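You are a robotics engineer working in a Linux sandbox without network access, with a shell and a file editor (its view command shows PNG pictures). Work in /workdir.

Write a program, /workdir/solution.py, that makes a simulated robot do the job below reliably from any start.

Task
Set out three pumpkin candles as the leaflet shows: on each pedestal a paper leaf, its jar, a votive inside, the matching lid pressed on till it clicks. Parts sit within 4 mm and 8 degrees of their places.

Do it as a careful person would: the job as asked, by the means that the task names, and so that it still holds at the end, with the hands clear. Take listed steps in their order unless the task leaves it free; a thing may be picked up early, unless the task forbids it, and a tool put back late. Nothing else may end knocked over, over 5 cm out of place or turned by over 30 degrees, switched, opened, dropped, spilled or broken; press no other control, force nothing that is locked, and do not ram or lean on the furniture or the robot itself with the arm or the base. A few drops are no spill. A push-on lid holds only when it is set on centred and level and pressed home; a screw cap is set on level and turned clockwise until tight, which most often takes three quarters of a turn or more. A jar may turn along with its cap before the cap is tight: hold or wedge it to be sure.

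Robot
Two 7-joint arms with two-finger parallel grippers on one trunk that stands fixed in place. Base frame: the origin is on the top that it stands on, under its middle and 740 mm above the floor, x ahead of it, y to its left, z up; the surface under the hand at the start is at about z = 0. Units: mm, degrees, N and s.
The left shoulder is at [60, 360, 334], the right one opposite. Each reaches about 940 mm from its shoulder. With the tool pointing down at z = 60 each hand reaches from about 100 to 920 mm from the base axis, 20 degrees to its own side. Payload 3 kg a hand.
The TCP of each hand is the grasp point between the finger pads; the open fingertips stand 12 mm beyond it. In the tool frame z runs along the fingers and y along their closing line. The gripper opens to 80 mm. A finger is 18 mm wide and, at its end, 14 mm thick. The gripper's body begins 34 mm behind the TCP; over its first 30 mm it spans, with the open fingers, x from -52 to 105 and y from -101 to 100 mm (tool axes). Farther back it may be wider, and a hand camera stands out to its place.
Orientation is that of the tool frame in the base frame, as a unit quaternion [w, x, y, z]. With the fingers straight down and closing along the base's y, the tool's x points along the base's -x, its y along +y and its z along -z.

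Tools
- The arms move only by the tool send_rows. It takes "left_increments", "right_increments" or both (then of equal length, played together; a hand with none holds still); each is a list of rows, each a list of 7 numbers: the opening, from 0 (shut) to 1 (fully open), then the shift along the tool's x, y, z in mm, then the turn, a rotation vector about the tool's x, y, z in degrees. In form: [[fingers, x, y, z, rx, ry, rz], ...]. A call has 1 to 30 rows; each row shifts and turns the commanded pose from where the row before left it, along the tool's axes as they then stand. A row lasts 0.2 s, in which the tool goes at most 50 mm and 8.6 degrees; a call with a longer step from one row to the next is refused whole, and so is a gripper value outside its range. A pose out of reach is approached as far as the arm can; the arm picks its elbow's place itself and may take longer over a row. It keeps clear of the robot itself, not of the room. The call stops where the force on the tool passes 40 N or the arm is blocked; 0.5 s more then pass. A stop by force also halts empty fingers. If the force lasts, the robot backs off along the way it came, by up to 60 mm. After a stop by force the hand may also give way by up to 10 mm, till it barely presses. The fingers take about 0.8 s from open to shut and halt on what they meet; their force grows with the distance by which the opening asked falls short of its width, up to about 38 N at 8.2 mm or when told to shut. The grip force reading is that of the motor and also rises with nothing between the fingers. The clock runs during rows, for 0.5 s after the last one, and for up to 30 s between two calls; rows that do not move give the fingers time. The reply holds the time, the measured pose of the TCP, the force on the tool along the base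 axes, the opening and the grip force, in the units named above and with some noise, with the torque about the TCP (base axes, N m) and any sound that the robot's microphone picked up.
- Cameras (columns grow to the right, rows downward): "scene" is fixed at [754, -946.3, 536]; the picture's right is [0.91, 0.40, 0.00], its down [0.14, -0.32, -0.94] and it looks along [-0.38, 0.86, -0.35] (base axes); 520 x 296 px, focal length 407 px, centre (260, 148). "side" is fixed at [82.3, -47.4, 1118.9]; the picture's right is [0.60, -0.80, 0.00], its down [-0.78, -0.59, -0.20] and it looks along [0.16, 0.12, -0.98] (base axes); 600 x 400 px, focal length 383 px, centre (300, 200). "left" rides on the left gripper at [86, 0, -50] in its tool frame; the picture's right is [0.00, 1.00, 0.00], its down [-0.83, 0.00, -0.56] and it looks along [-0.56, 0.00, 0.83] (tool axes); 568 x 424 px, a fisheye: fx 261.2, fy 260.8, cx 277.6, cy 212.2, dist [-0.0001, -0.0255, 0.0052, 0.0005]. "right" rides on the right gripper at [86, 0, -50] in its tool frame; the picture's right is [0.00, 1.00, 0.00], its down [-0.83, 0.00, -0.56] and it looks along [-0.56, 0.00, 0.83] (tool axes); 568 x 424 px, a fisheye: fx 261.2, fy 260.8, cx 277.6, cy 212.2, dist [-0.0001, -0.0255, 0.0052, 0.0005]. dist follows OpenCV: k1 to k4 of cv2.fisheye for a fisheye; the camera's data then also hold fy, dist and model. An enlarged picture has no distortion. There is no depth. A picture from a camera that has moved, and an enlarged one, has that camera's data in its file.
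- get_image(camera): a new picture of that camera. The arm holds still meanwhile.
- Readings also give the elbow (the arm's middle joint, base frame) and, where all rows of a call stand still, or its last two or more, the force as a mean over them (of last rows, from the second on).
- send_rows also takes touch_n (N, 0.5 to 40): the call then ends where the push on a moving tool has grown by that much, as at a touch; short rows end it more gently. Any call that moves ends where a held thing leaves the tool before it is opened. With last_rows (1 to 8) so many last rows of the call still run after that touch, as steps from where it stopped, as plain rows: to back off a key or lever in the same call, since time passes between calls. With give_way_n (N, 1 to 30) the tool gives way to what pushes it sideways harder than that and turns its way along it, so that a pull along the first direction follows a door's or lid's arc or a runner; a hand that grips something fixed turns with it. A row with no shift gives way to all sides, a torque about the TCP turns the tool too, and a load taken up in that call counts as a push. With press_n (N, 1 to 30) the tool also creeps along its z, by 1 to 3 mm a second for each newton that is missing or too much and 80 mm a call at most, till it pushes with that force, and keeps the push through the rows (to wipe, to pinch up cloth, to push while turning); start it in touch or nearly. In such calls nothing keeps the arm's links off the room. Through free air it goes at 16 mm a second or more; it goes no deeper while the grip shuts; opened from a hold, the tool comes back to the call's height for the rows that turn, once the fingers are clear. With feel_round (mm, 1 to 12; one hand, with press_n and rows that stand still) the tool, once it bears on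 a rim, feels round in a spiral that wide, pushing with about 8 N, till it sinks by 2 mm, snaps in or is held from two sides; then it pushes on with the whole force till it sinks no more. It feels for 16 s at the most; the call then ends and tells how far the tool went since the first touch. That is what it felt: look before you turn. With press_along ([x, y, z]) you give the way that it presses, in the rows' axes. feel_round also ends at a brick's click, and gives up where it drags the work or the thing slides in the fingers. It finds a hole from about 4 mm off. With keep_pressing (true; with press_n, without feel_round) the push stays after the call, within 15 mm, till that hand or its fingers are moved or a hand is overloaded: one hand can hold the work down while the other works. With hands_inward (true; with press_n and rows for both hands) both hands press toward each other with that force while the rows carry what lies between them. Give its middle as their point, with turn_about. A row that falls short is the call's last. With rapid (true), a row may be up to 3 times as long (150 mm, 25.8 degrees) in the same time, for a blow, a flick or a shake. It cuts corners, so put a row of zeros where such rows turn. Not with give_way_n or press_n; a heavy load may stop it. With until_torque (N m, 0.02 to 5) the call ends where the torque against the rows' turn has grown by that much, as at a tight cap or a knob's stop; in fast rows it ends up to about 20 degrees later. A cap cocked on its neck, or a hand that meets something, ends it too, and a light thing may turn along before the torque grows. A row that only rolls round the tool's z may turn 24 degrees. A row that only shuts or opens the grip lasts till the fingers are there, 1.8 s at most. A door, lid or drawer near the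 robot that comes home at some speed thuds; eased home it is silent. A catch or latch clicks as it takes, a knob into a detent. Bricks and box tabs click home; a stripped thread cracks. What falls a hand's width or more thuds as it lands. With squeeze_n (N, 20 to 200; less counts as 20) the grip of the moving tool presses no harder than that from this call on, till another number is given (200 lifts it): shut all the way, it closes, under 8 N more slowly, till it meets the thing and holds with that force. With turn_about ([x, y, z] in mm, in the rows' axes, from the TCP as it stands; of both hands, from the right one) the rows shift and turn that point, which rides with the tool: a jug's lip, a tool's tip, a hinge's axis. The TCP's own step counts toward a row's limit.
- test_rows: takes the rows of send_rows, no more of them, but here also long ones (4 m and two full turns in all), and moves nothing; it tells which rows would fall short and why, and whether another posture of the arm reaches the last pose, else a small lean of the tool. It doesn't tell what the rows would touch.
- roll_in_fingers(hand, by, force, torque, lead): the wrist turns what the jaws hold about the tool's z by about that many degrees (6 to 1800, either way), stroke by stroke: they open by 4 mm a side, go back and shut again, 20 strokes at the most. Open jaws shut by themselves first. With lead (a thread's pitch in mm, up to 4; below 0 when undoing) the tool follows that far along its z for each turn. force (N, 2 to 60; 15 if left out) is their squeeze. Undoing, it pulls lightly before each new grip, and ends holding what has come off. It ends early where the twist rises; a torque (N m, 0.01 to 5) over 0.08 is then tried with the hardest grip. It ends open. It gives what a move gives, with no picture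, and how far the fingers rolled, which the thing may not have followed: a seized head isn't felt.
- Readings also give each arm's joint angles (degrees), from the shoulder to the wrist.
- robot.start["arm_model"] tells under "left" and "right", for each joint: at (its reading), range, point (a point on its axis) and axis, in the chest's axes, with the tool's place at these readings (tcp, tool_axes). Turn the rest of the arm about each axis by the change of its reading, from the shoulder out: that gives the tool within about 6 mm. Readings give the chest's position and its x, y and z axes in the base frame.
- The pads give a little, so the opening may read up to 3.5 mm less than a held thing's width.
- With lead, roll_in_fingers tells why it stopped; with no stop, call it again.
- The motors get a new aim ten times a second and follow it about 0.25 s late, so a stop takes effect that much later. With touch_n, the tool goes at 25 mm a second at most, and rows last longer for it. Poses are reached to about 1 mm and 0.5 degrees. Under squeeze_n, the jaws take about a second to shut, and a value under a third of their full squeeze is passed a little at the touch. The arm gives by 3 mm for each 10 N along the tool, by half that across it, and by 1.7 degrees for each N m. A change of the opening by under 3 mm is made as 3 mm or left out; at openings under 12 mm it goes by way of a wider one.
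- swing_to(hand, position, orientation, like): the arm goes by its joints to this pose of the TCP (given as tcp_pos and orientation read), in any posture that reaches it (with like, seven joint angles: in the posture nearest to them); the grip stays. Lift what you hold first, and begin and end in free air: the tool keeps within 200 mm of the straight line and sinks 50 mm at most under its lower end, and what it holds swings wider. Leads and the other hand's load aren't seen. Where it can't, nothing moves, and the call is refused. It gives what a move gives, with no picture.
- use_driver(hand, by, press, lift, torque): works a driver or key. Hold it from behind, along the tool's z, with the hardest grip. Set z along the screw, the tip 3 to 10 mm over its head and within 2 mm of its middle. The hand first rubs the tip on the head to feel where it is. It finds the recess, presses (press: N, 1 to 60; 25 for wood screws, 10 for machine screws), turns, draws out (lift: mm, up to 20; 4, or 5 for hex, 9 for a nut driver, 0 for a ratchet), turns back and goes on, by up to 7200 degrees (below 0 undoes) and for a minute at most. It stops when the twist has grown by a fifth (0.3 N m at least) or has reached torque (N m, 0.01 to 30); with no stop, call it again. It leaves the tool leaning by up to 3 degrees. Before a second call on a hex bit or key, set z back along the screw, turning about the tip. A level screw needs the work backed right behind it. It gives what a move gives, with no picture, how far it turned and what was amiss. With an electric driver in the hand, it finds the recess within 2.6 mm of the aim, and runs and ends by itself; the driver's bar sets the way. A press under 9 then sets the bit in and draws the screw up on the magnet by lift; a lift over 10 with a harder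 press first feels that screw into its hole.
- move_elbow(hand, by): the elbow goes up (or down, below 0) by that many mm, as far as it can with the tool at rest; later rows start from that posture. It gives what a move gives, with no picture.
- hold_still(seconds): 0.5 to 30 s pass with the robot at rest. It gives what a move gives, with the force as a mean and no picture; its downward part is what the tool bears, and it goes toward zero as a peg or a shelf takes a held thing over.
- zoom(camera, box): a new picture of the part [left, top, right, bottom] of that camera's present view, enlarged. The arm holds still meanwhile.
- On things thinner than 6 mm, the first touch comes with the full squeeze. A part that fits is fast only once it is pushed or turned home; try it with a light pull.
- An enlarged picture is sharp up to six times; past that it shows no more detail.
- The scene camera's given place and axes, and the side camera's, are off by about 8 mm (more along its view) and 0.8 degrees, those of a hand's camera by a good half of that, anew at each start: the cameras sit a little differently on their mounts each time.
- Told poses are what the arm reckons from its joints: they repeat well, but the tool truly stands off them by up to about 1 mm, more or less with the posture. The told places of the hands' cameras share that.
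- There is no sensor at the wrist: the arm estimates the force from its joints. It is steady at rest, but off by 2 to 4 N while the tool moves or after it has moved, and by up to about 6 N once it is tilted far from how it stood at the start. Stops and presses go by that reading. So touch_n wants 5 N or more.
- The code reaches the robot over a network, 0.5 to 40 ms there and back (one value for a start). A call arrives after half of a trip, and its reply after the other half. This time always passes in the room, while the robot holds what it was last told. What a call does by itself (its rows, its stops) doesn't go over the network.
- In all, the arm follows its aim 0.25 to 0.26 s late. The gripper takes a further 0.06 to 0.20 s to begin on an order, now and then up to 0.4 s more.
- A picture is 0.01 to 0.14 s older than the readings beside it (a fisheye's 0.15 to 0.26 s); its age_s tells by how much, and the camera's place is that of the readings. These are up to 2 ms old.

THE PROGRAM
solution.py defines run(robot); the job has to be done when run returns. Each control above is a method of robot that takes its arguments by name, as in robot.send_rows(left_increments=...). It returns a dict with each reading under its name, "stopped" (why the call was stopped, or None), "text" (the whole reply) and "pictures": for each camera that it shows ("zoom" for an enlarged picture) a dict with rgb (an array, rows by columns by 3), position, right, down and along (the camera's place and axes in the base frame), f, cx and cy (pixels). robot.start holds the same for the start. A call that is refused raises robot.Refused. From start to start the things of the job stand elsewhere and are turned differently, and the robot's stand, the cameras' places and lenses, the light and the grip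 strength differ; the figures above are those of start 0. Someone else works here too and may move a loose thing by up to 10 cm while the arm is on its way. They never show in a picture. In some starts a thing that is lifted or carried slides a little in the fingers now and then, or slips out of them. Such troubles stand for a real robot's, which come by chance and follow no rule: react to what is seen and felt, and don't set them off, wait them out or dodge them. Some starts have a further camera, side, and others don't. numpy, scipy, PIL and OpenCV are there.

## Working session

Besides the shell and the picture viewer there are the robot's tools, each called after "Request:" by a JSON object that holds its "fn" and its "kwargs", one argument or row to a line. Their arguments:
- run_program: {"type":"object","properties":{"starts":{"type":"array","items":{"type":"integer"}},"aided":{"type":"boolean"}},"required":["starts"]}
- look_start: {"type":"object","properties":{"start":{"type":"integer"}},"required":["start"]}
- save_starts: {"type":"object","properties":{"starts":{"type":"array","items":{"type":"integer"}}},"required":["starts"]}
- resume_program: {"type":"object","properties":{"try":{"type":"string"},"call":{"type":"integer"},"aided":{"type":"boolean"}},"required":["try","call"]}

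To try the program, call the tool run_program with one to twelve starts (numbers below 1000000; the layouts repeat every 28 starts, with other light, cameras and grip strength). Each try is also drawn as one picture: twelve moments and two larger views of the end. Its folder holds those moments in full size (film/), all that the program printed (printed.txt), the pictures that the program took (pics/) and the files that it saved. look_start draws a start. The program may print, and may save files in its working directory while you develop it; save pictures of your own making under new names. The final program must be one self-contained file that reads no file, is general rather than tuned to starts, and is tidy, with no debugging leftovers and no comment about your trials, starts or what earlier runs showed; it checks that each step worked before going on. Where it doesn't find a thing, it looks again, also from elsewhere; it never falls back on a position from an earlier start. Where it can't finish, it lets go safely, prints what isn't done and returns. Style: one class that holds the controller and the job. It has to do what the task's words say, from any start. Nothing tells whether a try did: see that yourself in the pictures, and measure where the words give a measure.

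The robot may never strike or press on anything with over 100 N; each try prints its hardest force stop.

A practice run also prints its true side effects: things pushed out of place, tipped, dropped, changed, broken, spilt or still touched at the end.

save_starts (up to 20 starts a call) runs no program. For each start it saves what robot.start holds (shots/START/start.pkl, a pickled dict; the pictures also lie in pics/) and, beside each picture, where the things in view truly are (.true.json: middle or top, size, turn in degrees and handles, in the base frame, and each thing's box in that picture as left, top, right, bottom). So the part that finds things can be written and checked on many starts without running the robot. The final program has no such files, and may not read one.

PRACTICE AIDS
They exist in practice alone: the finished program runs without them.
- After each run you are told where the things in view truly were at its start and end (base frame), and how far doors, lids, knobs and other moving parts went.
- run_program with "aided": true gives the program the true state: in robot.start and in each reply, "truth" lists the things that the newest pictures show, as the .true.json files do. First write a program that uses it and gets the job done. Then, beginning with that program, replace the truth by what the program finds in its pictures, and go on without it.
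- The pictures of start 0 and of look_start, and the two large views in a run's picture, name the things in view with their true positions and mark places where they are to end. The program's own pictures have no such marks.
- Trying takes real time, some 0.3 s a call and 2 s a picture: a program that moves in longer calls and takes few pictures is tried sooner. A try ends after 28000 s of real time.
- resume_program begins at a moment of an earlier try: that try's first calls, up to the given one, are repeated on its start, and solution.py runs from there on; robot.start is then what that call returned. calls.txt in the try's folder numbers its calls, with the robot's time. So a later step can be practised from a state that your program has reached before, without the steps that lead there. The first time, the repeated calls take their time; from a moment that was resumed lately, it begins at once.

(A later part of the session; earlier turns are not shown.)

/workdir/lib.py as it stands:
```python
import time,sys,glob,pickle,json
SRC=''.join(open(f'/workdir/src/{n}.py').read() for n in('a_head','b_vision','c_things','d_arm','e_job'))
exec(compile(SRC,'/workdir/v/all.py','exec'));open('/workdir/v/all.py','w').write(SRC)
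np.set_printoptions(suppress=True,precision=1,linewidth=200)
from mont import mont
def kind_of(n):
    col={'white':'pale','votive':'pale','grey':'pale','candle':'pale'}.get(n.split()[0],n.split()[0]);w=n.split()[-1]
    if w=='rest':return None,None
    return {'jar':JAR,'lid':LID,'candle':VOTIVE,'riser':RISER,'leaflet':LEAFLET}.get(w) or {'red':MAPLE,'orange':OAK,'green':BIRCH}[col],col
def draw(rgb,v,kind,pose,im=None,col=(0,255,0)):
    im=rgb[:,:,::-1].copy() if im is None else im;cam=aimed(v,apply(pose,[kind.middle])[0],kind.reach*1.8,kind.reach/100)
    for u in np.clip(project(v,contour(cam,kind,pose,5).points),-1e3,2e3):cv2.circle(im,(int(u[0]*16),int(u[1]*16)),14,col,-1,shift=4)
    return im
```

```bash
cd /workdir && ls && wc -l src/*.py && cat mk.py && cat ed.py && cat rp.py
```

```text
__pycache__
base.py
cal0.npy
cal20.npy
conv.py
dev_tail.py
ed.py
kin.py
leaves.pkl
lib.py
lids.pkl
m_birch.py
m_col.py
m_col2.py
m_collect.py
m_env.py
m_eye.py
m_goal.py
m_goal2.py
m_jar.py
m_leaf.py
m_leaf2.py
m_pad.py
m_pad2.py
m_parts.py
m_ris.py
m_riser.py
m_shape.py
m_stalk.py
m_vot.py
mk.py
mkreplay.py
mont.py
mounts.pkl
pics
pk.py
rp.py
runs
sc.py
self.pkl
shapes0.py
shots
solution.py
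src
src_014
start0
sv.py
t_188.py
t_bias.py
t_cal.py
t_dbg.py
t_down.py
t_drag.py
t_fix.py
t_grip.py
t_grip2.py
t_ik.py
t_leaflet.py
t_leaflet2.py
t_lf3.py
t_lf4.py
t_lid.py
t_lid2.py
t_lid3.py
t_lidgrip.py
t_lie.py
t_moved.py
t_near.py
t_ov.py
t_ov2.py
t_ov3.py
t_pl.py
t_plan.py
t_post.py
t_probe.py
t_q.py
t_rb.py
t_rec.py
t_rel.py
t_rel2.py
t_scan.py
t_self.py
t_self2.py
t_shape.py
t_show.py
t_stem.py
t_top.py
t_track.py
t_vis.py
t_why.py
tp.sh
tr.py
v
views_jar.pkl
views_leaf.pkl
views_lid.pkl
views_votive.pkl
vis.py
vs.py
x_lid.py
  148 src/a_head.py
  321 src/b_vision.py
  117 src/c_things.py
  242 src/d_arm.py
  816 src/e_job.py
 1644 total
import sys
src=''.join(open(f'/workdir/src/{n}.py').read() for n in('a_head','b_vision','c_things','d_arm','e_job'))
if sys.argv[1:]!=['final']:src+=open('/workdir/dev_tail.py').read()
open('/workdir/solution.py','w').write(src);compile(src,'solution.py','exec')
class Ed:
    def __init__(s,n):s.p=f'/workdir/src/{n}.py';s.s=open(s.p).read()
    def __enter__(s):return s
    def __exit__(s,t,*a):
        if t is None:open(s.p,'w').write(s.s)
    def __call__(s,a,b):
        assert s.s.count(a)>=1,a
        s.s=s.s.replace(a,b,1)
    def span(s,a,b,new):
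        i=s.s.index(a);j=s.s.index(b,i);s.s=s.s[:i]+new+s.s[j:]
"""replay helpers"""
from lib import *
import os
class Run:
    def __init__(s,name):
        s.dir=name if os.path.isdir(str(name)) else glob.glob(f'runs/{name}*')[0]
        d=pickle.load(open(s.dir+'/log.pkl','rb'));s.log,s.events=d if isinstance(d,tuple) else (d,[])
        files=sorted(f for f in glob.glob(s.dir+'/pics/*.png') if not os.path.basename(f).startswith('000'))
        s.file=dict(zip([i for i,(n,k,r) in enumerate(s.log) if n in('zoom','get_image') and isinstance(r,dict)],files))
    def reply(s,i):
        n,k,r=s.log[i]
        if isinstance(r,str):return r
        return {**r,'pictures':{c:{**p,'rgb':cv2.imread(s.file[i] if i else f'{s.dir}/pics/000_{c}.png')[:,:,::-1]} for c,p in r['pictures'].items()}}
    def truth(s,i,thing,near=None):
        """true record of a thing, from the newest picture up to call i"""
        for j in range(min(i,len(s.log))-1,-1,-1):
            r=s.log[j][2]
            if isinstance(r,dict) and r.get('pictures') and 'truth' in r:
                c=[t for t in r['truth'] if kind_of(t['name'])[0] is thing.kind and kind_of(t['name'])[1]==thing.colour]
                if c:return min(c,key=lambda t:0 if near is None else size(np.array(t['centre'])-near[:3,3]))
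                if near is not None and thing.kind is not RISER:return None
    def setter(s,snap,cls=None):
        c=(cls or CandleSetter)(Player(s,snap['n']));T=[c.riser,c.leaflet]+c.parts;c.T=T
        for t,d in zip(T,snap['things']):vars(t).update(pickle.loads(pickle.dumps(d)))
        for a,d in zip(c.arms,snap['arms']):vars(a).update({**d,'load':None if d['load'] is None else T[d['load']]})
        c.wall=snap['wall'];c.active=c.arms[snap['active']=='right']
        for n,k,r in s.log[:snap['n']]:
            if n in('send_rows','swing_to','hold_still') and isinstance(r,dict):c.state,c.at_rest=r,n=='hold_still'
        return c
    def args(s,c,e):return [(c.T if x[0]=='T' else c.arms)[x[1]] if isinstance(x,tuple) else x for x in e['args']]
class Refused(Exception):pass
class Player:
    Refused=Refused
    def __init__(s,run,n=1):s.run,s.n,s.start=run,n,run.reply(0)
    def __getattr__(s,name):
        def call(**k):
            ok=(name,) if name not in('zoom','get_image') else('zoom','get_image')
            while s.run.log[s.n][0] not in ok:s.n+=1
            r=s.run.reply(s.n);s.n+=1
            if isinstance(r,str):raise Refused(r)
            if len(ok)>1:s.last=p=next(iter(r['pictures'].values()));r['pictures']={c:p for c in('zoom','left','right')}
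            return r
        return call
MID={'leaf':14,'jar':24,'votive':19,'lid':25,'riser':37.5,'leaflet':133}
def err(thing,pose,t):
    if pose is None:return 'None'
    if t is None:return 'no truth'
    k=thing.kind;x={id(MAPLE):.6,id(OAK):-.8,id(BIRCH):1}.get(id(k),0)
    d=apply(pose,[(x,0,MID[k.name])])[0]-t['centre'];per=360/len(getattr(k,'turns',[0]))
    y=0 if k is VOTIVE else (heading(pose)-t['yaw']+per/2)%per-per/2
    return f"{d[0]:5.1f}{d[1]:5.1f}{d[2]:5.1f} y{y:5.1f} t{tilt(pose):3.0f}/{t['tilt']:.0f}"
def nm(t):return t.colour[:3]+t.kind.name[:3]
def report(R,only=None,lo=0,hi=9999):
    for e in sorted(R.events,key=lambda e:(e['after']['n'],-e['before']['n'])):
        n=e['name']
        if not lo<=e['after']['n']<=hi:continue
        if 'error' in e and n in('advance','place') and not(n=='advance' and any(o.get('error')==e['error'] and o['name']=='place' and o['after']['n']==e['after']['n'] for o in R.events)):print('     !!',e['error'][:60])
        if n=='plan' and 'error' not in e:print('--')
        if only and n not in only:continue
        if n in('advance','plan','pick','place','descend','seek','press','drag','judge','measure_support','inspect','nudge','check'):
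            if 'error' in e and n=='advance':pass
            continue
        c=R.setter(e['after']);a=R.args(c,e);i=e['after']['n'];h=f"{i:4d} {n[:9]:9s} {a[0].name[0] if a and hasattr(a[0],'name') else ' '}"
        if n=='find_at':print(h,nm(a[1]),err(a[1],e.get('result'),R.truth(i,a[1],a[2])))
        elif n=='measure_grip':
            p=a[0].load;P=c.tool(a[0])@inv(a[0].grip);t=R.truth(i,p,P);g=e['before']['arms'][a[0].name=='right']['grip']
            print(h,nm(p),err(p,P,t),'| blind',err(p,c.tool(a[0])@inv(g),t),e.get('error',''))
        elif n in('calibrate','find_fixtures') or n=='measure_support' and a[1].level<2:
            print(h,'riser ',err(c.riser,c.riser.pose,R.truth(i,c.riser)),step_between(np.eye(4),a[0].mount).round(2) if n=='calibrate' else '',e.get('error',''))
        elif n=='see_riser':print(h,'riser ',err(c.riser,e.get('result'),R.truth(i,c.riser)))
        elif n=='scan':
            for t,b in zip(c.T,e['before']['things']):
                if b['pose'] is None and t.pose is not None:print(h,nm(t),err(t,t.pose,R.truth(i,t)) if t.kind is not VOTIVE else t.pose[:3,3])
def moves(R,a,b):
    for i in range(a,b):
        n,k,r=R.log[i]
        if isinstance(r,str):print(i,n,'REFUSED',r);continue
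        if n not in('send_rows','swing_to','test_rows'):continue
        if n=='test_rows':print(i,r['text'][:150]);continue
        h=k.get('hand') or ('left' if 'left_increments' in k else 'right')
        print(i,n[:5],h[0],len(k.get(h+'_increments',[])),{a:b for a,b in k.items() if a in('touch_n','press_n','feel_round','squeeze_n')},np.array(r[h+'_tcp_pos']),'F',np.array(r[h+'_contact_force']),'w',r[h+'_gripper_width'],r['stopped'] or '',r.get('heard') or '')
if __name__=='__main__':report(Run(sys.argv[1]),sys.argv[4:],*map(int,sys.argv[2:4]))
```

```bash
cd /workdir && cat src/a_head.py src/d_arm.py
```

```text
"""Sets out three pumpkin candles on the riser, as the leaflet shows.

Units are mm, degrees and N.  A pose is a 4 x 4 matrix in the base frame.
"""
from itertools import product
from types import SimpleNamespace as Record

import cv2
import numpy as np
from numpy.linalg import inv
from scipy.ndimage import gaussian_filter1d
from scipy.sparse.csgraph import dijkstra
from scipy.spatial.distance import cdist
from scipy.spatial.transform import Rotation


# ---------------------------------------------------------------- geometry

X, Y, Z = 0, 1, 2


def shift(x=0.0, y=0.0, z=0.0):
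    """The shift, or stack of shifts."""
    offset = np.stack(np.broadcast_arrays(x, y, z), -1)
    pose = np.zeros(offset.shape[:-1] + (4, 4)) + np.eye(4)
    pose[..., :3, 3] = offset
    return pose


def spin(axis, degrees):
    """The turn, or stack of turns, about one axis."""
    angle = np.radians(degrees)
    i, j = (axis + 1) % 3, (axis + 2) % 3
    pose = np.zeros(np.shape(angle) + (4, 4)) + np.eye(4)
    pose[..., i, i] = pose[..., j, j] = np.cos(angle)
    pose[..., j, i], pose[..., i, j] = np.sin(angle), -np.sin(angle)
    return pose


def apply(pose, points):
    return np.asarray(points, float) @ pose[..., :3, :3].swapaxes(-1, -2) + pose[..., None, :3, 3]


def nudged(pose, step):
    """The pose shifted by step[:3] and turned about its origin by the rotation vector step[3:]."""
    moved = pose.copy()
    moved[:3, 3] += step[:3]
    moved[:3, :3] = Rotation.from_rotvec(step[3:], degrees=True).as_matrix() @ pose[:3, :3]
    return moved


def step_between(start, end):
    """The step that nudges one pose onto another."""
    turn = Rotation.from_matrix(end[..., :3, :3] @ start[..., :3, :3].swapaxes(-1, -2))
    return np.concatenate([end[..., :3, 3] - start[..., :3, 3], turn.as_rotvec(degrees=True)], -1)


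def size(vector):
    return np.linalg.norm(vector, axis=-1)


def unit(vector):
    return vector / np.maximum(size(vector), 1e-9)[..., None]


def heading(pose):
    return np.degrees(np.arctan2(pose[1, 0], pose[0, 0]))


def tilt(pose):
    return np.degrees(np.arccos(np.clip(pose[2, 2], -1, 1)))


def nearest(poses, pose):
    """Of some poses, the one that is turned least from this."""
    return poses[size(step_between(poses, pose)[:, 3:]).argmin()]


def lattice(*axes):
    return np.stack(np.meshgrid(*axes, indexing='ij'), -1).reshape(-1, len(axes)).astype(float)


def ring(radius, z, x=0.0, count=48):
    angle = np.linspace(0, 2 * np.pi, count, endpoint=False)
    return np.column_stack([x + radius * np.cos(angle), radius * np.sin(angle), np.full(count, z)])


def drum(radius, low, high, x=0.0):
    return np.vstack([ring(radius, low, x), ring(radius, high, x)])


def lobed(radius, z, dent):
    """A ring of ten lobes, from crease to crease; the first lobe points along x."""
    angle = np.radians(np.arange(-18, 342, 6))
    swell = radius * (1 - dent * (1 - np.abs(np.cos(5 * angle))))
    return np.column_stack([swell * np.cos(angle), swell * np.sin(angle), np.full(60, z)])


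def pumpkin(profile, dent):
    """The ten convex wedges of a pumpkin with this (radius, height) profile."""
    wedge = [lobed(radius, z, dent)[:7] for radius, z in profile] + [[(0, 0, z) for _, z in profile]]
    return list(apply(spin(Z, np.arange(0, 360, 36)), np.vstack(wedge)))


def tube(path, sides):
    """The convex pieces of a stalk along (x, z, radius) stations."""
    path = np.array(path, float)
    lean = np.degrees(np.arctan2(np.gradient(path[:, 0]), np.gradient(path[:, 1])))
    rings = [apply(shift(x, 0, z) @ spin(Y, a), ring(r, 0, count=sides)) for (x, z, r), a in zip(path, lean)]
    return [np.vstack(pair) for pair in zip(rings, rings[1:])]


def block(xs, ys, zs, frame=np.eye(4)):
    """A solid is a box in a frame of its own, its upright edges rounded out by a radius."""
    low, high = np.array([xs, ys, zs], float).T
    return Record(frame=frame @ shift(*(low + high) / 2), half=(high - low) / 2, radius=0.0)


def column(x, y, radius, low, high, frame=np.eye(4)):
    return Record(frame=frame @ shift(x, y, (low + high) / 2), half=np.array([0, 0, (high - low) / 2]),
                  radius=radius)


def placed(solids, pose):
    return [Record(frame=pose @ s.frame, half=s.half, radius=s.radius) for s in solids]


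def bulk(solid):
    """Points whose hull is the solid."""
    box = lattice(*[np.unique(np.linspace(-h, h, 7)) for h in solid.half])
    return apply(solid.frame, (box[:, None] + np.unique(ring(solid.radius, 0, count=16), axis=0)).reshape(-1, 3))


def distance(solid, points):
    """Signed distance of points from a solid."""
    def outside(a, b):
        return np.sqrt(np.maximum(a, 0) ** 2 + np.maximum(b, 0) ** 2) + np.minimum(np.maximum(a, b), 0)

    local = solid.frame[:3, :3].T @ (points.reshape(-1, 3) - solid.frame[:3, 3]).T
    x, y, z = (np.abs(local) - solid.half[:, None]).astype(np.float32)
    return outside(outside(x, y) - solid.radius, z).reshape(points.shape[:-1])


def beads(start, end, radius, count):
    """A row of balls, each (x, y, z, radius)."""
    return np.column_stack([np.linspace(start, end, count), np.full(count, radius)])


# ---------------------------------------------------------------- the arms

LINKS = [(0, 0, 0), (0, 0, 0), (0, 0, 0), (82.5, 0, 316), (-82.5, 0, 384), (0, 0, 0), (-88, 0, 207)]
LOWEST = np.array([-157, -92, -157, 14, -157, -26, -202])    # joint angles that are used
HIGHEST = np.array([157, 92, 157, 169, 157, 135, 112])
AT_EASE = np.array([0, 0, 0, 130, 0, 50, -45])
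LEEWAY = np.array([130, 90, 90, 90, 80, 90, 140])
PARKED = np.array([0, -35, 0, 100, 0, 115, 0.0])
SURVEYING = np.array([4, -14, 3, 104, 4, 114, 7.0])

# Balls (x, y, z, radius) that cover the right arm, by the joint whose frame carries them.
# The left arm is its mirror image.
UPPER_ARM = {1: np.vstack([beads((0, -70, 0), (0, 70, 0), 62, 3), beads((0, 0, 70), (0, 0, 230), 62, 3)])}
FOREARM = {3: np.vstack([beads((0, -52, 0), (0, 52, 0), 62, 2), beads((-50, 0, 30), (-82, 0, 160), 64, 3)]),
           4: np.vstack([beads((0, 50, -160), (0, 92, -50), 42, 3), [(0, 75, 0, 56)]]),
           5: np.vstack([beads((0, -5, 0), (-88, 0, 0), 56, 3), [(-88, 0, -42, 50)]])}
PALM = np.vstack([lattice((-13, 13), np.linspace(-84, 84, 8), [-51], [18.5]), beads((0, -70, -75), (0, 70, -75), 33, 5),
                  [(-36, 0, -60, 20), (-36, 0, -82, 20), (87, 0, -52, 24), (55, 0, -75, 22)],
                  beads((0, 0, -230), (0, 0, -125), 48, 3), np.column_stack([ring(55, -120, count=4), [32] * 4])])
SHYNESS = np.repeat([10, 5, 2], [21, 4, 13])    # how much more each ball of the hand shuns the arms' bases

# What does not move: the table, the post of the robot's head, and each arm's base below its shoulder.
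TABLE = block((-2000, 2000), (-2000, 2000), (-500, 0))
POLE = shift(0, 0, 110) @ spin(Y, -16)
POST = [column(0, 0, 51, 0, 86), block((-112, 71), (-31, 31), (84, 113)), column(0, 0, 25, 0, 620, POLE)]
BASE = [column(0, 0, 73, -334, -290), column(0, 0, 69, -290, -240), column(0, 0, 64, -240, 0),
        block((-160, 2), (-96, 96), (-334, -320)), block((-160, 0), (-70, 70), (-334, -240))]
SKIRT = 95    # how near to a base's axis a leaf can lie


def hand_balls(opening):
    fingers = [(0, side * (opening / 2 + out), z, radius)
               for side in (-1, 1) for out, z, radius in ((6, 3, 9), (7, -8, 10), (14, -22, 15))]
    return np.vstack([PALM, fingers])


def hand_pieces(opening):
    """Convex pieces of the hand that its own camera sees."""
    inner = opening / 2
    finger = [lattice((-9, 9), (inner, inner + 14), (-10, 12)), lattice((-11, 11), (inner, inner + 28), (-36, -10))]
    body = [lattice((-50, 31), (y, y + 17), (-50, -34)) for y in range(-102, 102, 17)]
    return finger + [piece * [1, -1, 1] for piece in finger] + body


def pads(opening):
    """The finger pads, as a kind of thing in the tool's frame."""
    pad = lattice((-9.15, 9.15), (opening / 2, opening / 2 + 9.4), (-5.5, 9.1))
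    return Record(layers=[[pad, pad * [1, -1, 1]]], stress=1.0, trust=0.0, middle=(0, 0, 0), reach=opening / 2 + 14)


def joint_frames(arm, joints):
    """The frames of the seven joints, of which the last is the tool's."""
    frames = [arm.shoulder]
    for j, link in enumerate(LINKS):
        turn = spin(Y, joints[..., j]) if j % 2 else spin(Z, arm.sign * joints[..., j])
        frames.append(frames[-1] @ shift(*link) @ turn)
    return np.stack(frames[1:], -3)


def tool_pose(arm, joints):
    return joint_frames(arm, joints)[..., -1, :, :]


def carried(pose, balls):
    centres = apply(pose, balls[:, :3])
    return np.concatenate([centres, np.broadcast_to(balls[:, 3:], centres.shape[:-1] + (1,))], -1)


def link_balls(arm, frames, links):
    mirror = [1, arm.sign, 1, 1]
    return np.concatenate([carried(frames[..., j, :, :], balls * mirror) for j, balls in links.items()], -2)


def gaps(balls, solids):
    """How far each set of balls stays from each solid."""
    low, high = (extreme(balls[..., :3].reshape(-1, 3), 0) for extreme in (np.min, np.max))
    found = np.full(balls.shape[:-2] + (len(solids),), 100.0)
    for k, solid in enumerate(solids):
        extent = np.abs(solid.frame[:3, :3]) @ solid.half + solid.radius + 95
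        if np.all(solid.frame[:3, 3] + extent > low) and np.all(solid.frame[:3, 3] - extent < high):
            found[..., k] = (distance(solid, balls[..., :3]) - balls[..., 3]).min(-1)
    return found


def own_gaps(arm, frames, hand):
    """How far the hand's balls stay from where the robot stops short of itself: about the upper
    arm and about the two bases."""
    upper = link_balls(arm, frames, UPPER_ARM)[..., None, :, :]
    from_arm = (size(hand[..., None, :3] - upper[..., :3]) - hand[..., None, 3] - upper[..., 3] - 20).min((-1, -2))
    x, y, z, radius = np.moveaxis(hand[..., :len(SHYNESS), :], -1, 0)
    from_base = np.hypot(x - arm.shoulder[0, 3], np.abs(y) - abs(arm.shoulder[1, 3])) - radius - SHYNESS
    return np.stack([from_arm, 3 * (from_base - np.interp(z, (0, 140), (110, 86))).min(-1)], -1)


def crowding(gap):
    """The cost of passing things closely; endless where one is touched."""
    return np.where(gap.min(-1) < 0, np.inf, 3 * (np.maximum(1 - gap / 18, 0) ** 2).sum(-1))


def strain(joints):
    """The cost of a posture; endless beyond the joints' limits."""
    margin = np.minimum(joints - LOWEST, HIGHEST - joints)
    cost = (((joints - AT_EASE) / LEEWAY) ** 2 + np.maximum(1 - margin / 15, 0) ** 2).sum(-1)
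    return np.where(margin.min(-1) >= 0, cost, np.inf)


def postures(arm, poses, count=6):
    """For each tool pose, the easiest few of its unlike postures.  The last joint is tried
    through its range; the others follow from it."""
    roll = np.arange(-201.0, 111.0, 2.0)
    flange = (inv(arm.shoulder) @ poses)[:, None] @ spin(Z, -arm.sign * roll) @ inv(shift(*LINKS[6]))
    wrist = flange[..., :3, 3]
    upper, fore = size(LINKS[3]), size(LINKS[4])
    straight = np.arctan2(LINKS[3][0], LINKS[3][2]) - np.arctan2(LINKS[4][0], LINKS[4][2])
    with np.errstate(invalid='ignore', divide='ignore'):
        elbow = np.degrees(straight + np.arccos((size(wrist) ** 2 - upper ** 2 - fore ** 2) / (2 * upper * fore)))
        in_forearm = spin(Y, -elbow)[..., :3, :3] @ LINKS[3] + LINKS[4]
        x, y, z = np.einsum('...ji,...j->i...', flange[..., :3, :3], wrist)
        bend = -np.arctan2(x, z) + np.multiply.outer([1, -1], np.arccos(in_forearm[..., 2] / np.hypot(x, z)))
        twist = np.arctan2(-y / in_forearm[..., 0], (x * np.cos(bend) + z * np.sin(bend)) / in_forearm[..., 0])
    bend, twist = (np.degrees(bend) + 90) % 360 - 90, np.degrees(twist)
    turn = flange @ spin(Y, -bend) @ spin(Z, -twist) @ spin(Y, -elbow)
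    side = np.array([1, -1])[:, None, None, None]
    pan = np.degrees(np.arctan2(side * turn[..., 1, 2], side * turn[..., 0, 2]))
    lean = side * np.degrees(np.arccos(np.clip(turn[..., 2, 2], -1, 1)))
    swivel = np.degrees(np.arctan2(side * turn[..., 2, 1], -side * turn[..., 2, 0]))
    angles = arm.sign * pan, lean, arm.sign * swivel, elbow, arm.sign * twist, bend, roll
    joints = np.stack(np.broadcast_arrays(*angles), -1)
    groups = joints.reshape(2, 2, len(poses), 26, 6, 7).transpose(2, 1, 3, 0, 4, 5).reshape(len(poses), 52, 12, 7)
    leaders = np.take_along_axis(groups, strain(groups).argmin(-1)[..., None, None], 2)[:, :, 0]
    return np.take_along_axis(leaders, strain(leaders).argsort(1)[:, :count, None], 1)


def follow(arm, joints, ways):
    """The postures that the arm passes through as its tool goes along each way of poses, and
    whether it does so smoothly."""
    passed, smooth = [], np.ones(len(joints), bool)
    signs, scale = np.where(np.arange(7) % 2, 1, arm.sign), np.array([1, 1, 1, 5, 5, 5])
    for poses in ways.swapaxes(0, 1):
        before = joints
        for attempt in range(4):
            frames = joint_frames(arm, joints)
            error = step_between(frames[:, -1], poses) * scale
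            if attempt == 0:
                length = size(error)
            axes = np.stack([frames[:, j, :3, Y if j % 2 else Z] for j in range(7)], 1) * signs[:, None]
            levers = np.radians(np.cross(axes, frames[:, -1:, :3, 3] - frames[:, :, :3, 3]))
            slope = np.concatenate([levers, axes], -1) * scale
            push = np.linalg.solve(slope.swapaxes(1, 2) @ slope + 0.01 * np.eye(6), error[..., None])
            joints = joints + np.clip((slope @ push)[..., 0], -20, 20)
        smooth &= (size(error) < 0.5) & (np.abs(joints - before).max(1) < 1 + 0.6 * length)
        passed.append(joints)
    return np.stack(passed, 1), smooth


def assess(arm, ways, opening, solids, load=None):
    """What it costs to go along each way of tool poses, and from which posture.  load gives the
    balls of what is carried along each way; they may stay as near to things as they are at its
    end."""
    cost, begin = np.full(len(ways), np.inf), np.zeros((len(ways), 7))
    hand = carried(ways, hand_balls(opening))
    gap = gaps(hand, solids).min(1)
    if load is not None:
        passing = gaps(load, solids)
        gap = np.minimum(gap, passing[:, :3].min(1) + np.maximum(8 - passing[:, -1], 0))
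    live = np.flatnonzero(np.isfinite(crowding(gap)))
    if not len(live):
        return cost, begin
    starts = postures(arm, ways[live, 0])
    rows, columns = np.nonzero(np.isfinite(strain(starts)))
    if not len(rows):
        return cost, begin
    passed, smooth = follow(arm, starts[rows, columns], ways[live[rows]])
    frames = joint_frames(arm, passed[:, ::2])
    forearm = gaps(link_balls(arm, frames, FOREARM), solids).min(1) - 5
    gap = np.hstack([np.minimum(gap[live[rows]], forearm), own_gaps(arm, frames, hand[live[rows], ::2]).min(1)])
    costs = np.full(starts.shape[:2], np.inf)
    costs[rows, columns] = np.where(smooth, crowding(gap) + strain(passed).max(1), np.inf)
    cost[live], begin[live] = costs.min(1), np.nan_to_num(starts[np.arange(len(live)), costs.argmin(1)])
    return cost, begin


def approach(contact):
    """The way to each tool pose of contact: from where the hand hovers along its fingers, then down."""
    raised = shift(z=30) @ contact
    return np.stack([raised @ shift(z=-60), raised @ shift(z=-30), raised, shift(z=15) @ contact, contact], -3)


def lookouts(target, distance, leans):
    """Tool poses, from all sides, at which the hand's camera sees a target from this distance."""
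    lean, yaw = lattice(leans, range(0, 360, 30)).T
    return shift(*target) @ spin(Z, yaw) @ spin(Y, lean) @ DOWN @ shift(0.56 * distance - 86, 0, 50 - 0.83 * distance)


def route(arm, start, goal, balls, solids, random):
    """Postures between which the joints can go straight while the tool's balls and the arm keep
    clear.  The clearance asked for grows with the distance from both ends."""
    def clearance(joints):
        frames = joint_frames(arm, joints)
        hand = carried(frames[:, -1], balls)
        gap = np.minimum(gaps(hand, solids), gaps(link_balls(arm, frames, FOREARM), solids))
        return np.hstack([gap, own_gaps(arm, frames, hand)]), frames[:, -1, :3, 3]

    end_gaps, end_places = clearance(np.array([start, goal]))

    def clear(joints):
        gap, places = clearance(joints)
        ramps = end_gaps[:, None] - 2 + 0.12 * cdist(end_places, places)[..., None]
        return (gap >= np.minimum(ramps.min(0), room)).all(1)

    nodes, blocked, passable = np.array([start, goal]), set(), set()
    for extra, room in ((0, 25), (12, 25), (40, 25), (80, 15), (80, 8), (160, 4)):
        blocked = blocked if room == 25 else set()
        lifts = random.uniform((-40, -100, 0), (200, 100, 260), (extra + 6, 3))
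        lifts[:6] = lattice([0], [0], (50, 50, 120, 120, 220, 220))
        ends = nodes[np.arange(len(lifts)) % 2]
        ways = shift(*np.multiply.outer(lifts.T, np.linspace(0.25, 1, 4))) @ tool_pose(arm, ends)[:, None]
        blend = random.dirichlet([1, 1, 0.7], 2 * extra) @ [start, goal, PARKED]
        fresh = np.vstack([follow(arm, ends, ways)[0][:, -1], blend + random.normal(0, 15, blend.shape)])
        nodes = np.vstack([nodes, fresh[np.isfinite(strain(fresh)) & clear(fresh)]])
        lengths = cdist(nodes, nodes, w=[1, 1, 0.6, 1, 0.3, 0.3, 0.1]) + 15
        for _ in range(250):
            for a, b in blocked:
                lengths[a, b] = lengths[b, a] = np.inf
            parents = dijkstra(lengths, indices=1, return_predecessors=True)[1]
            if parents[0] < 0:
                break
            path = [0]
            while path[-1] != 1:
                path.append(parents[path[-1]])
            for a, b in zip(path, path[1:]):
                if (a, b) not in passable:
                    steps = int(np.abs(nodes[a] - nodes[b]).max() / 1.5) + 2
                    if not clear(np.linspace(nodes[a], nodes[b], steps)).all():
                        blocked.add((a, b))
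                        break
                    passable.add((a, b))
            else:
                return nodes[path]
    raise RuntimeError('no clear route')
```

```bash
cd /workdir && sed -n 1,420p src/e_job.py
```

```text
# ---------------------------------------------------------------- the controller and the job

class CandleSetter:
    """Finds the parts with the hands' cameras and moves them one by one, checking each step.
    One arm works at a time while the other is parked.  A step that goes wrong raises RuntimeError;
    the job then goes on from what is known to be done."""

    SETBACKS = (RuntimeError, ValueError, IndexError, cv2.error)    # the others come of unusable pictures
    TRIES = 20                                       # for each part
    LIMITS = ((2.1, 4.5), (2.7, 6.0), (3.5, 7.5))    # mm and degrees by which a part may be seen to miss its
                                                     # place: at first, and as correcting it does not help

    def __init__(self, robot):
        self.robot, self.state = robot, robot.start
        self.random = np.random.default_rng(0)
        self.clicked, self.at_rest = False, False
        chest = shift(*robot.start['chest position'])
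        chest[:3, :3] = np.transpose(robot.start['chest axes'])
        self.arms = [Record(name=name, sign=sign, lens=make_view(robot.start['pictures'][name]),
                            shoulder=chest @ shift(*robot.start['arm_model'][name]['point'][1]),
                            mount=np.eye(4), table=None, opening=80, aim=None, load=None, grip=None)
                     for name, sign in (('left', -1), ('right', 1))]
        for arm in self.arms:
            arm.eye = inv(self.tool(arm)) @ arm.lens.told
        self.active = self.arms[0]
        self.wall = 540.0                       # until it is seen, it is taken to be close by the left arm
        self.raised = []                        # places near which the table may not be bare
        self.unseen = np.ones(TOP.shape[:2])    # how likely a missing part is to lie at each place
        self.riser = Record(kind=RISER, colour='pale', pose=None, doubts=0)
        self.leaflet = Record(kind=LEAFLET, colour='pale', pose=None)
        stacks = [[(p.leaf, p.leaf_colour), (JAR, p.colour), (VOTIVE, 'pale'), (LID, p.colour)] for p in PLAN]
        self.parts = [Record(kind=stack[level][0], colour=stack[level][1], pedestal=pedestal, level=level,
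                             pose=None, mounted=False, done=False, staged=False, tries=0, misses=0, shunned=[])
                      for level in range(4) for pedestal, stack in zip(PLAN, stacks)]

    # ---- readings and moves

    def call(self, control, **arguments):
        try:
            reply = getattr(self.robot, control)(**arguments)
        except self.robot.Refused as refusal:
            raise RuntimeError(f'{control} was refused: {refusal}') from refusal
        self.clicked |= 'snap' in str(reply.get('heard'))
        if control in ('send_rows', 'swing_to', 'hold_still'):
            self.state, self.at_rest = reply, control == 'hold_still'
        return reply

    def tool(self, arm):
        pose = shift(*self.state[f'{arm.name}_tcp_pos'])
        pose[:3, :3] = Rotation.from_quat(self.state[f'{arm.name}_orientation'], scalar_first=True).as_matrix()
        return pose

    def joints(self, arm):
        return np.array(self.state[f'{arm.name}_joint angles'])

    def width(self, arm):
        return self.state[f'{arm.name}_gripper_width']

    def other(self, arm):
        return self.arms[arm is self.arms[0]]

    def rows(self, arm, poses, stride):
        """Rows that take the tool straight to each pose in turn."""
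        rows, tool = [], self.tool(arm) if arm.aim is None else arm.aim
        for pose in poses:
            step = step_between(tool, pose)
            count = int(max(size(step[:3]) / stride, size(step[3:]) / 5)) + 1
            for k in range(count):
                axes = nudged(tool, step * k / count)[:3, :3]
                rows.append([arm.opening / 80, *(step.reshape(2, 3) @ axes / count).ravel().tolist()])
            tool = pose
        return {f'{arm.name}_increments': rows}

    def glide(self, arm, poses, stride=20, **options):
        """Goes straight through the poses.  Tells whether something stopped the tool."""
        stopped = self.call('send_rows', **self.rows(arm, poses, stride), **options)['stopped']
        arrived = not stopped and size(step_between(self.tool(arm), poses[-1])) < 1.6
        arm.aim = poses[-1] if arrived else None
        self.check_load(arm)
        return bool(stopped)

    def set_fingers(self, arm, opening, **options):
        arm.opening = opening
        self.call('send_rows', **{f'{arm.name}_increments': [[opening / 80] + [0] * 6]}, **options)

    def check_load(self, arm):
        part = arm.load
        if part and ('left the tool' in str(self.state['stopped']) or self.width(arm) < 0.55 * part.kind.hold.width):
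            self.lose(part, self.tool(arm))
            arm.load = None
            raise RuntimeError('it slipped out of the fingers')

    def swing(self, arm, posture):
        """Takes the arm to a posture by a route that keeps clear of everything."""
        if np.abs(self.joints(arm) - posture).max() < 1:
            return
        balls = hand_balls(self.width(arm))
        if arm.load:
            balls = np.vstack([balls, carried(inv(arm.grip), arm.load.kind.balls)])
        unseen = 290 if self.leaflet.pose is None else 170 if self.riser.pose is None else 50
        solids = self.solids(arm, self.joints(self.other(arm))) + placed([TABLE], shift(z=unseen))
        stations = route(arm, self.joints(arm), posture, balls, solids, self.random)
        for start, end in zip(stations, stations[1:]):
            steps = np.linspace(start, end, int(np.abs(end - start)[:6].max() / 50) + 2)
            for before, after in zip(steps, steps[1:]):
                if self.hop(arm, before, after):
                    self.hop(arm, self.joints(arm), before)
                    raise RuntimeError('the arm met something on its way')

    def hop(self, arm, before, after):
        """One short move by the joints; by rows along the same way if that is refused."""
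        pose = tool_pose(arm, after)
        turn = Rotation.from_matrix(pose[:3, :3]).as_quat(scalar_first=True)
        try:
            reply = self.call('swing_to', hand=arm.name, position=pose[:3, 3].tolist(),
                              orientation=turn.tolist(), like=after.tolist())
        except RuntimeError:
            return any(self.glide(arm, [way], 35) for way in tool_pose(arm, np.linspace(before, after, 6)[1:]))
        arm.aim = None if reply['stopped'] else pose
        self.check_load(arm)
        return bool(reply['stopped'])

    def park(self, arm):
        if size(step_between(self.tool(arm), tool_pose(arm, PARKED))) > 10:
            self.swing(arm, PARKED)

    def travel(self, arm, posture):
        self.park(self.other(arm))
        self.active = arm
        self.swing(arm, posture)

    # ---- the room

    def things(self):
        return [thing for thing in [self.riser, self.leaflet] + self.parts if thing.pose is not None]

    def structure(self):
        return POST + [solid for arm in self.arms for solid in placed(BASE, arm.shoulder)]

    def solids(self, arm, others_joints=PARKED, without=None):
        """All that the arm has to keep off."""
        frames = joint_frames(self.other(arm), others_joints)
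        balls = np.vstack([link_balls(self.other(arm), frames, {**UPPER_ARM, **FOREARM}),
                           carried(frames[-1], np.array([(0, 0, -70, 112.0)]))])
        return ([TABLE, block((-2000, 2000), (self.wall, 2000), (-500, 2000))] + self.structure()
                + [column(x, y, radius + 20, z - radius, z + radius) for x, y, z, radius in balls]
                + [solid for thing in self.things() if thing is not without
                   for solid in placed(thing.kind.solids, thing.pose)])

    def on_table(self, points):
        """How far inside the table's edges these points are.  The leaflet stands at the far edge."""
        x, y = points[..., 0], points[..., 1]
        return np.minimum(self.leaflet.pose[0, 3] + 140 - x, 650 - np.abs(self.wall - 660 - y))

    def stack(self, part):
        return [other for other in self.parts if other.pedestal is part.pedestal]

    def goals(self, part):
        """The poses, all alike, in which a part is in its place.  A lid's stem points as in the
        leaflet, unless many tries have not got it on that way."""
        place = part.pedestal
        goal = self.riser.pose @ shift(place.x, 0, place.top)
        if part.level == 0:
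            goal = goal @ spin(Z, place.turn) @ shift(place.beyond)
        elif part.kind is JAR:
            goal = goal @ shift(z=1)
        else:
            goal[:2, 3] = self.stack(part)[1].pose[:2, 3]
            goal = goal @ shift(z=7 if part.kind is VOTIVE else 42)
        return goal @ (JAR.turns if part.kind is LID and part.tries > 6 else part.kind.turns)

    def aims(self, part):
        """Where a part is set down: in its place, but a leaf that would touch an arm's base there
        is shifted and turned as little as keeps it off."""
        if part.level:
            return self.goals(part)
        x, y, yaw = lattice(np.linspace(-2.4, 2.4, 13), np.linspace(-2.4, 2.4, 13), range(-5, 6)).T
        poses = self.goals(part) @ shift(x, y) @ spin(Z, yaw)
        blades = apply(poses, part.kind.layers[-1][0])[..., :2]
        room = np.min([size(blades - arm.shoulder[:2, 3]) for arm in self.arms], (0, 2))
        return poses[[np.argmin((np.hypot(x, y) / 4) ** 4 + (yaw / 8) ** 4 + np.maximum(SKIRT - room, 0) / 4)]]

    def miss(self, part):
        """By how many mm and degrees a part is off its place."""
        step = step_between(nearest(self.goals(part), part.pose), part.pose)
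        return size(step[:3]), tilt(part.pose) if part.kind is VOTIVE else size(step[3:])

    # ---- looking

    def snapshot(self, arm, target=None, radius=0):
        """A picture from the hand's camera, enlarged to a radius about the target if that fits in."""
        if not self.at_rest:
            self.call('hold_still', seconds=0.5)
        tool, lens, picture = self.tool(arm), arm.lens, None
        if target is not None:
            lens.pose = tool @ arm.eye
            half = max(47, lens.f[0] * np.arctan2(radius, size(target - lens.pose[:3, 3])))
            if half < 150:
                u, v = np.clip(project(lens, target), half, np.array(lens.shape[::-1]) - half).tolist()
                box = [u - half, v - half, u + half, v + half]
                picture = self.call('zoom', camera=arm.name, box=[float(edge) for edge in box])['pictures']['zoom']
        if picture is None:
            picture = self.call('get_image', camera=arm.name)['pictures'][arm.name]
        view = make_view({**picture, 'position': (tool @ arm.eye)[:3, 3]}, arm.mount, arm.table)
        if arm.table is None:
            view.table = arm.table = table_colour(view)
        hide(view, hand_pieces(self.width(arm)), tool, 0.8)
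        return view

    def view(self, arm, target=None, radius=0):
        """A picture of the table, with the robot left out."""
        view = self.snapshot(arm, target, radius)
        hide(view, [bulk(solid) for solid in self.structure()], np.eye(4), 0.6)
        return view

    def hide_thing(self, view, thing, pose):
        large = thing.kind in (RISER, LEAFLET)
        pieces = [bulk(solid) for solid in thing.kind.solids] if large else sum(thing.kind.layers, [])
        hide(view, pieces, pose, 0.6)

    def view_of(self, arm, thing, pose, slack):
        """A picture of a thing that is expected at a pose, with what is in front of it left out."""
        middle = middle_of(thing.kind, pose)
        view = self.view(arm, middle, thing.kind.reach * 1.15 + slack)
        if arm.load and arm.load is not thing:
            self.hide_thing(view, arm.load, self.tool(arm) @ inv(arm.grip))
        for other in self.things():
            higher = other.pose[2, 3] - pose[2, 3]
            nearer = size(view.pose[:3, 3] - middle) - size(view.pose[:3, 3] - middle_of(other.kind, other.pose))
            if other is thing or higher < -20 or (higher < 20 and nearer < 0):
                continue
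            if thing.kind is VOTIVE and other.kind is JAR and size(other.pose[:3, 3] - pose[:3, 3]) < 15:
                view.open *= filled(view, [polygon(view, ring(20, 47.4), other.pose)])
            else:
                self.hide_thing(view, other, other.pose)
        return view

    def find_at(self, arm, part, pose, slack, level=False):
        """The pose of a part that is expected near this one, or None if it is not there."""
        middle = shift(*middle_of(part.kind, pose))
        guesses = middle @ spin(Z, np.array([0, -12, 12])) @ inv(middle) @ pose
        found = recognise(self.view_of(arm, part, pose, slack), part.kind, part.colour, guesses, slack, level)
        if found.quality < part.kind.proof or found.shown < 0.2:
            return None
        return nearest(found.pose @ part.kind.turns, pose)

    def refind(self, arm, part, slack, level=False):
        """Measures a part anew where it is thought to be."""
        expected, part.pose = part.pose, self.find_at(arm, part, part.pose, slack, level)
        if part.pose is None:
            self.lose(part, expected)
            raise RuntimeError(f'the {self.describe(part)} is not where it was')

    def see_riser(self, arm):
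        """The riser's pose as it looks from here."""
        view = self.view_of(arm, self.riser, self.riser.pose, 100)
        found = fit([view], [colour_map(view, 'pale')], RISER, self.riser.pose, (4, 4, 0, 0, 0, 1.5), (6, 4, 3, 2, 1.5))
        if found.quality < 0.3 or size(step_between(self.riser.pose, found.pose)) > 4.5:
            self.riser.doubts += 1
            raise RuntimeError('the riser is not where it was')
        self.riser.doubts = 0
        return found.pose

    def scan(self, arm, slope):
        """Looks for all missing parts from where the arm stands."""
        wide = self.view(arm)
        for thing in self.things():
            self.hide_thing(wide, thing, thing.pose)
        near = size(TOP[..., :2] - wide.pose[:2, 3]) < slope * wide.pose[2, 3]
        self.unseen *= 1 - 0.8 * near * sample(wide, wide.open, TOP)
        for colour in COLOURS:
            alike = [part for part in self.parts if part.colour == colour]
            kinds = {id(part.kind): part.kind for part in alike}.values()
            for spot in blobs(wide, colour, near & (self.on_table(TOP) > 35))[:10]:
                missing = [part for part in alike if part.pose is None and not part.done]
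                if not missing or sample(wide, wide.open, spot[None, None]) < 0.5:
                    continue
                close = self.view(arm, spot, 100)
                found = max((recognise(close, kind, colour, shift(*spot[:2]) @ kind.rests, 26) for kind in kinds),
                            key=lambda result: result.evidence)
                part = next((part for part in missing if part.kind is found.kind), None)
                if (part and found.quality > max(part.kind.proof, 0.45) and found.shown > 0.5
                        and colour_of(close, part.kind, found.pose) == colour):
                    part.pose = found.pose
                    self.hide_thing(wide, part, part.pose)

    def go_and_see(self, arms, target, poses, extra=0):
        """Takes one of the arms to the easiest of these tool poses from which its camera has a
        free view of the target, and returns that arm."""
        choices = []
        for arm in arms:
            sight = np.linspace((poses @ arm.eye)[:, :3, 3], target, 12)[:-3]
            blocked = np.any([distance(solid, sight) < 5 for solid in self.solids(arm)], (0, 1))
            cost, begin = assess(arm, poses[:, None], self.width(arm), self.solids(arm) + placed([TABLE], shift(z=70)))
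            cost += extra + 6 * blocked + size(begin - self.joints(arm)) / 150 + (arm is not self.active)
            choices.append((cost.min(), begin[cost.argmin()], arm))
        cost, posture, arm = min(choices, key=lambda choice: choice[0])
        if np.isinf(cost):
            raise RuntimeError('no place to look from')
        self.travel(arm, posture)
        return arm

    def find_large(self, thing, views, poses):
        """Finds the riser or the leaflet, among these poses, in views over the table."""
        kind, hues = thing.kind, [colour_map(view, 'pale') for view in views]
        guesses = locate(views, kind, poses) @ spin(Z, np.array([0, 180] if kind is RISER else [0]))
        found = max((fit(views, hues, kind, guess, (20, 20, 0, 0, 0, 8), (24, 18, 14, 10, 8, 6)) for guess in guesses),
                    key=lambda result: result.evidence)
        if found.quality < 0.15:
            raise RuntimeError(f'the {kind.name} was not found')
        thing.pose = found.pose

    def find_fixtures(self, posture):
        """Finds the wall, the leaflet and the riser from above, with both cameras."""
        views = []
        for arm in self.arms:
            self.travel(arm, posture)
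            views.append(self.view(arm))
        self.wall = table_edge(views[0]) + 10
        x, y, yaw = lattice(range(440, 800, 14), range(-500, 600, 14), range(-130, -45, 5)).T
        self.find_large(self.leaflet, views, shift(x, y) @ spin(Z, yaw))
        for view in views:
            self.hide_thing(view, self.leaflet, self.leaflet.pose)
        x, y, yaw = lattice(range(100, 660, 16), range(-520, 620, 16), range(0, 180, 6)).T
        self.find_large(self.riser, views, shift(x, y) @ spin(Z, yaw))

    def calibrate(self, arm):
        """Measures the riser, and how the camera sits on the hand, from three unlike sides.  The
        finger pads in the same pictures tie the camera to the tool."""
        views, stood = [], []
        targets = apply(self.riser.pose, lattice((-50, 0, 50), [0], [40]))
        for away in (320, 210, 210):
            poses = np.vstack([lookouts(target, away, (-5, 15, 30)) for target in targets])
            apart = [size(step_between(poses, earlier)[:, 3:]) for earlier in stood] or [0]
            self.go_and_see([arm], targets[1], poses, -np.minimum(np.min(apart, 0), 130) / 30)
            stood.append(self.tool(arm))
            views.append(self.view_of(arm, self.riser, self.riser.pose, 300))
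        hues = [colour_map(view, 'pale') for view in views]
        found = max((fit(views, hues, RISER, guess, (10, 10, 0.3, 0, 0, 3), (16, 12, 9, 6, 4, 3, 2, 2, 1.5),
                         mount_spread=(4, 4, 5, 0.5, 0.5, 0.5))
                     for guess in self.riser.pose @ spin(Z, np.array([0, 180]))), key=lambda result: result.evidence)
        if found.quality < 0.35:
            raise RuntimeError('the riser was not seen clearly')
        anchors = []
        for view, hue, tool in zip(views, hues, stood):
            view.pose = view.told @ found.mount
            anchors.append((Record(**{**vars(view), 'open': np.ones_like(hue)}), hue, pads(self.width(arm)), tool))
        found = fit(views, hues, RISER, found.pose, (3, 3, 0.3, 0, 0, 1), (3, 2, 2, 1.5, 1.5),
                    mount_spread=(2, 2, 2, 0.3, 0.3, 0.3), anchors=anchors)
        self.riser.pose, arm.mount = found.pose, found.mount

    def survey(self, posture):
        """Finds what can be seen from above, with the arms in this posture."""
        for arm in self.arms:
            tool = self.tool(arm)
            self.glide(arm, [shift(z=max(420 - tool[2, 3], 0)) @ tool], 40)
        self.find_fixtures(posture)
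        for arm in self.arms[::-1]:
            self.calibrate(arm)
            self.travel(arm, posture)
            self.scan(arm, 0.9)

    def follow_riser(self):
        """Finds the riser anew; what stands on it has gone with it."""
        before, self.riser.doubts = self.riser.pose, 0
        self.find_fixtures(SURVEYING)
        for part in self.parts:
            if part.pose is not None and part.pose[2, 3] > 30:
                part.pose = nearest(self.riser.pose @ spin(Z, np.array([0, 180])), before) @ inv(before) @ part.pose
        for arm in self.arms:
            self.calibrate(arm)

    def lose(self, part, pose):
        """Notes that a part is no longer where it was."""
        part.pose, part.mounted, part.done = None, False, False
        self.unseen = np.maximum(self.unseen, 0.15 + np.exp(-(size(TOP[..., :2] - pose[:2, 3]) / 150) ** 2))

    def seek(self, parts, looks):
        """Looks for missing parts, each time at the place where they most likely have gone unseen."""
        for _ in range(looks):
            if all(part.pose is not None for part in parts):
                return
            solids = self.structure() + [s for thing in self.things() for s in placed(thing.kind.solids, thing.pose)]
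            free = np.min([distance(solid, TOP + [0, 0, 10]) for solid in solids], 0) > 20
            hope = blurred(self.unseen * free * (self.on_table(TOP) > 60), 12)
            target = TOP.reshape(-1, 3)[hope.argmax()] + [0, 0, 20]
            self.unseen *= 1 - 0.5 * (size(TOP - target) < 100)
            poses = np.vstack([lookouts(target, away, (5, 20, 34)) for away in (330, 450)])
            self.scan(self.go_and_see(self.arms, target, poses), 1.1)

    # ---- planning

    def release_poses(self, part, targets, grips):
        """Where the tool lets go of a part.  The fingers do not fit into a jar: they take a votive
        down until they are just above the rim."""
        tools = targets @ grips
        if part.kind is VOTIVE and targets[..., 2, 3].min() > 20:
            tips = apply(grips, [(-9, 0, 12), (9, 0, 12)])[..., 2].min(-1)
            tools = shift(z=np.maximum(44 - tips, 0)) @ tools
        return tools

    def reach(self, arm, part, contacts, grips=None):
        """The cost of gripping a part at each of these tool poses, and the posture to begin from.
        With the grips given, the part goes along on the way up or down."""
        ways = approach(contacts)
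        load = None if grips is None else carried(ways @ inv(grips)[..., None, :, :], part.kind.balls)
        cost, begin = assess(arm, ways, part.kind.hold.opening, self.solids(arm, without=part), load)
        for other, contact, penalty in part.shunned:
            if other is arm:
                apart = size(step_between(contacts, contact))
                cost += np.where(apart < 8, penalty, 6.0 * (apart < 25))
        return cost, begin

    def spots(self, part, rest):
        """Poses at open spots of the table for a part that lies as rest does, and their costs."""
        points = lattice(range(180, 620, 40), range(-440, 480, 40), [20])
        solids = self.solids(self.active, without=part)[1:]
        room = np.min([distance(solid, points) for solid in solids], 0) - part.kind.reach
        cost = np.where((room > 25) & (self.on_table(points) > 120), np.maximum(1 - room / 110, 0) * 3, np.inf)
        for place in self.raised:
```

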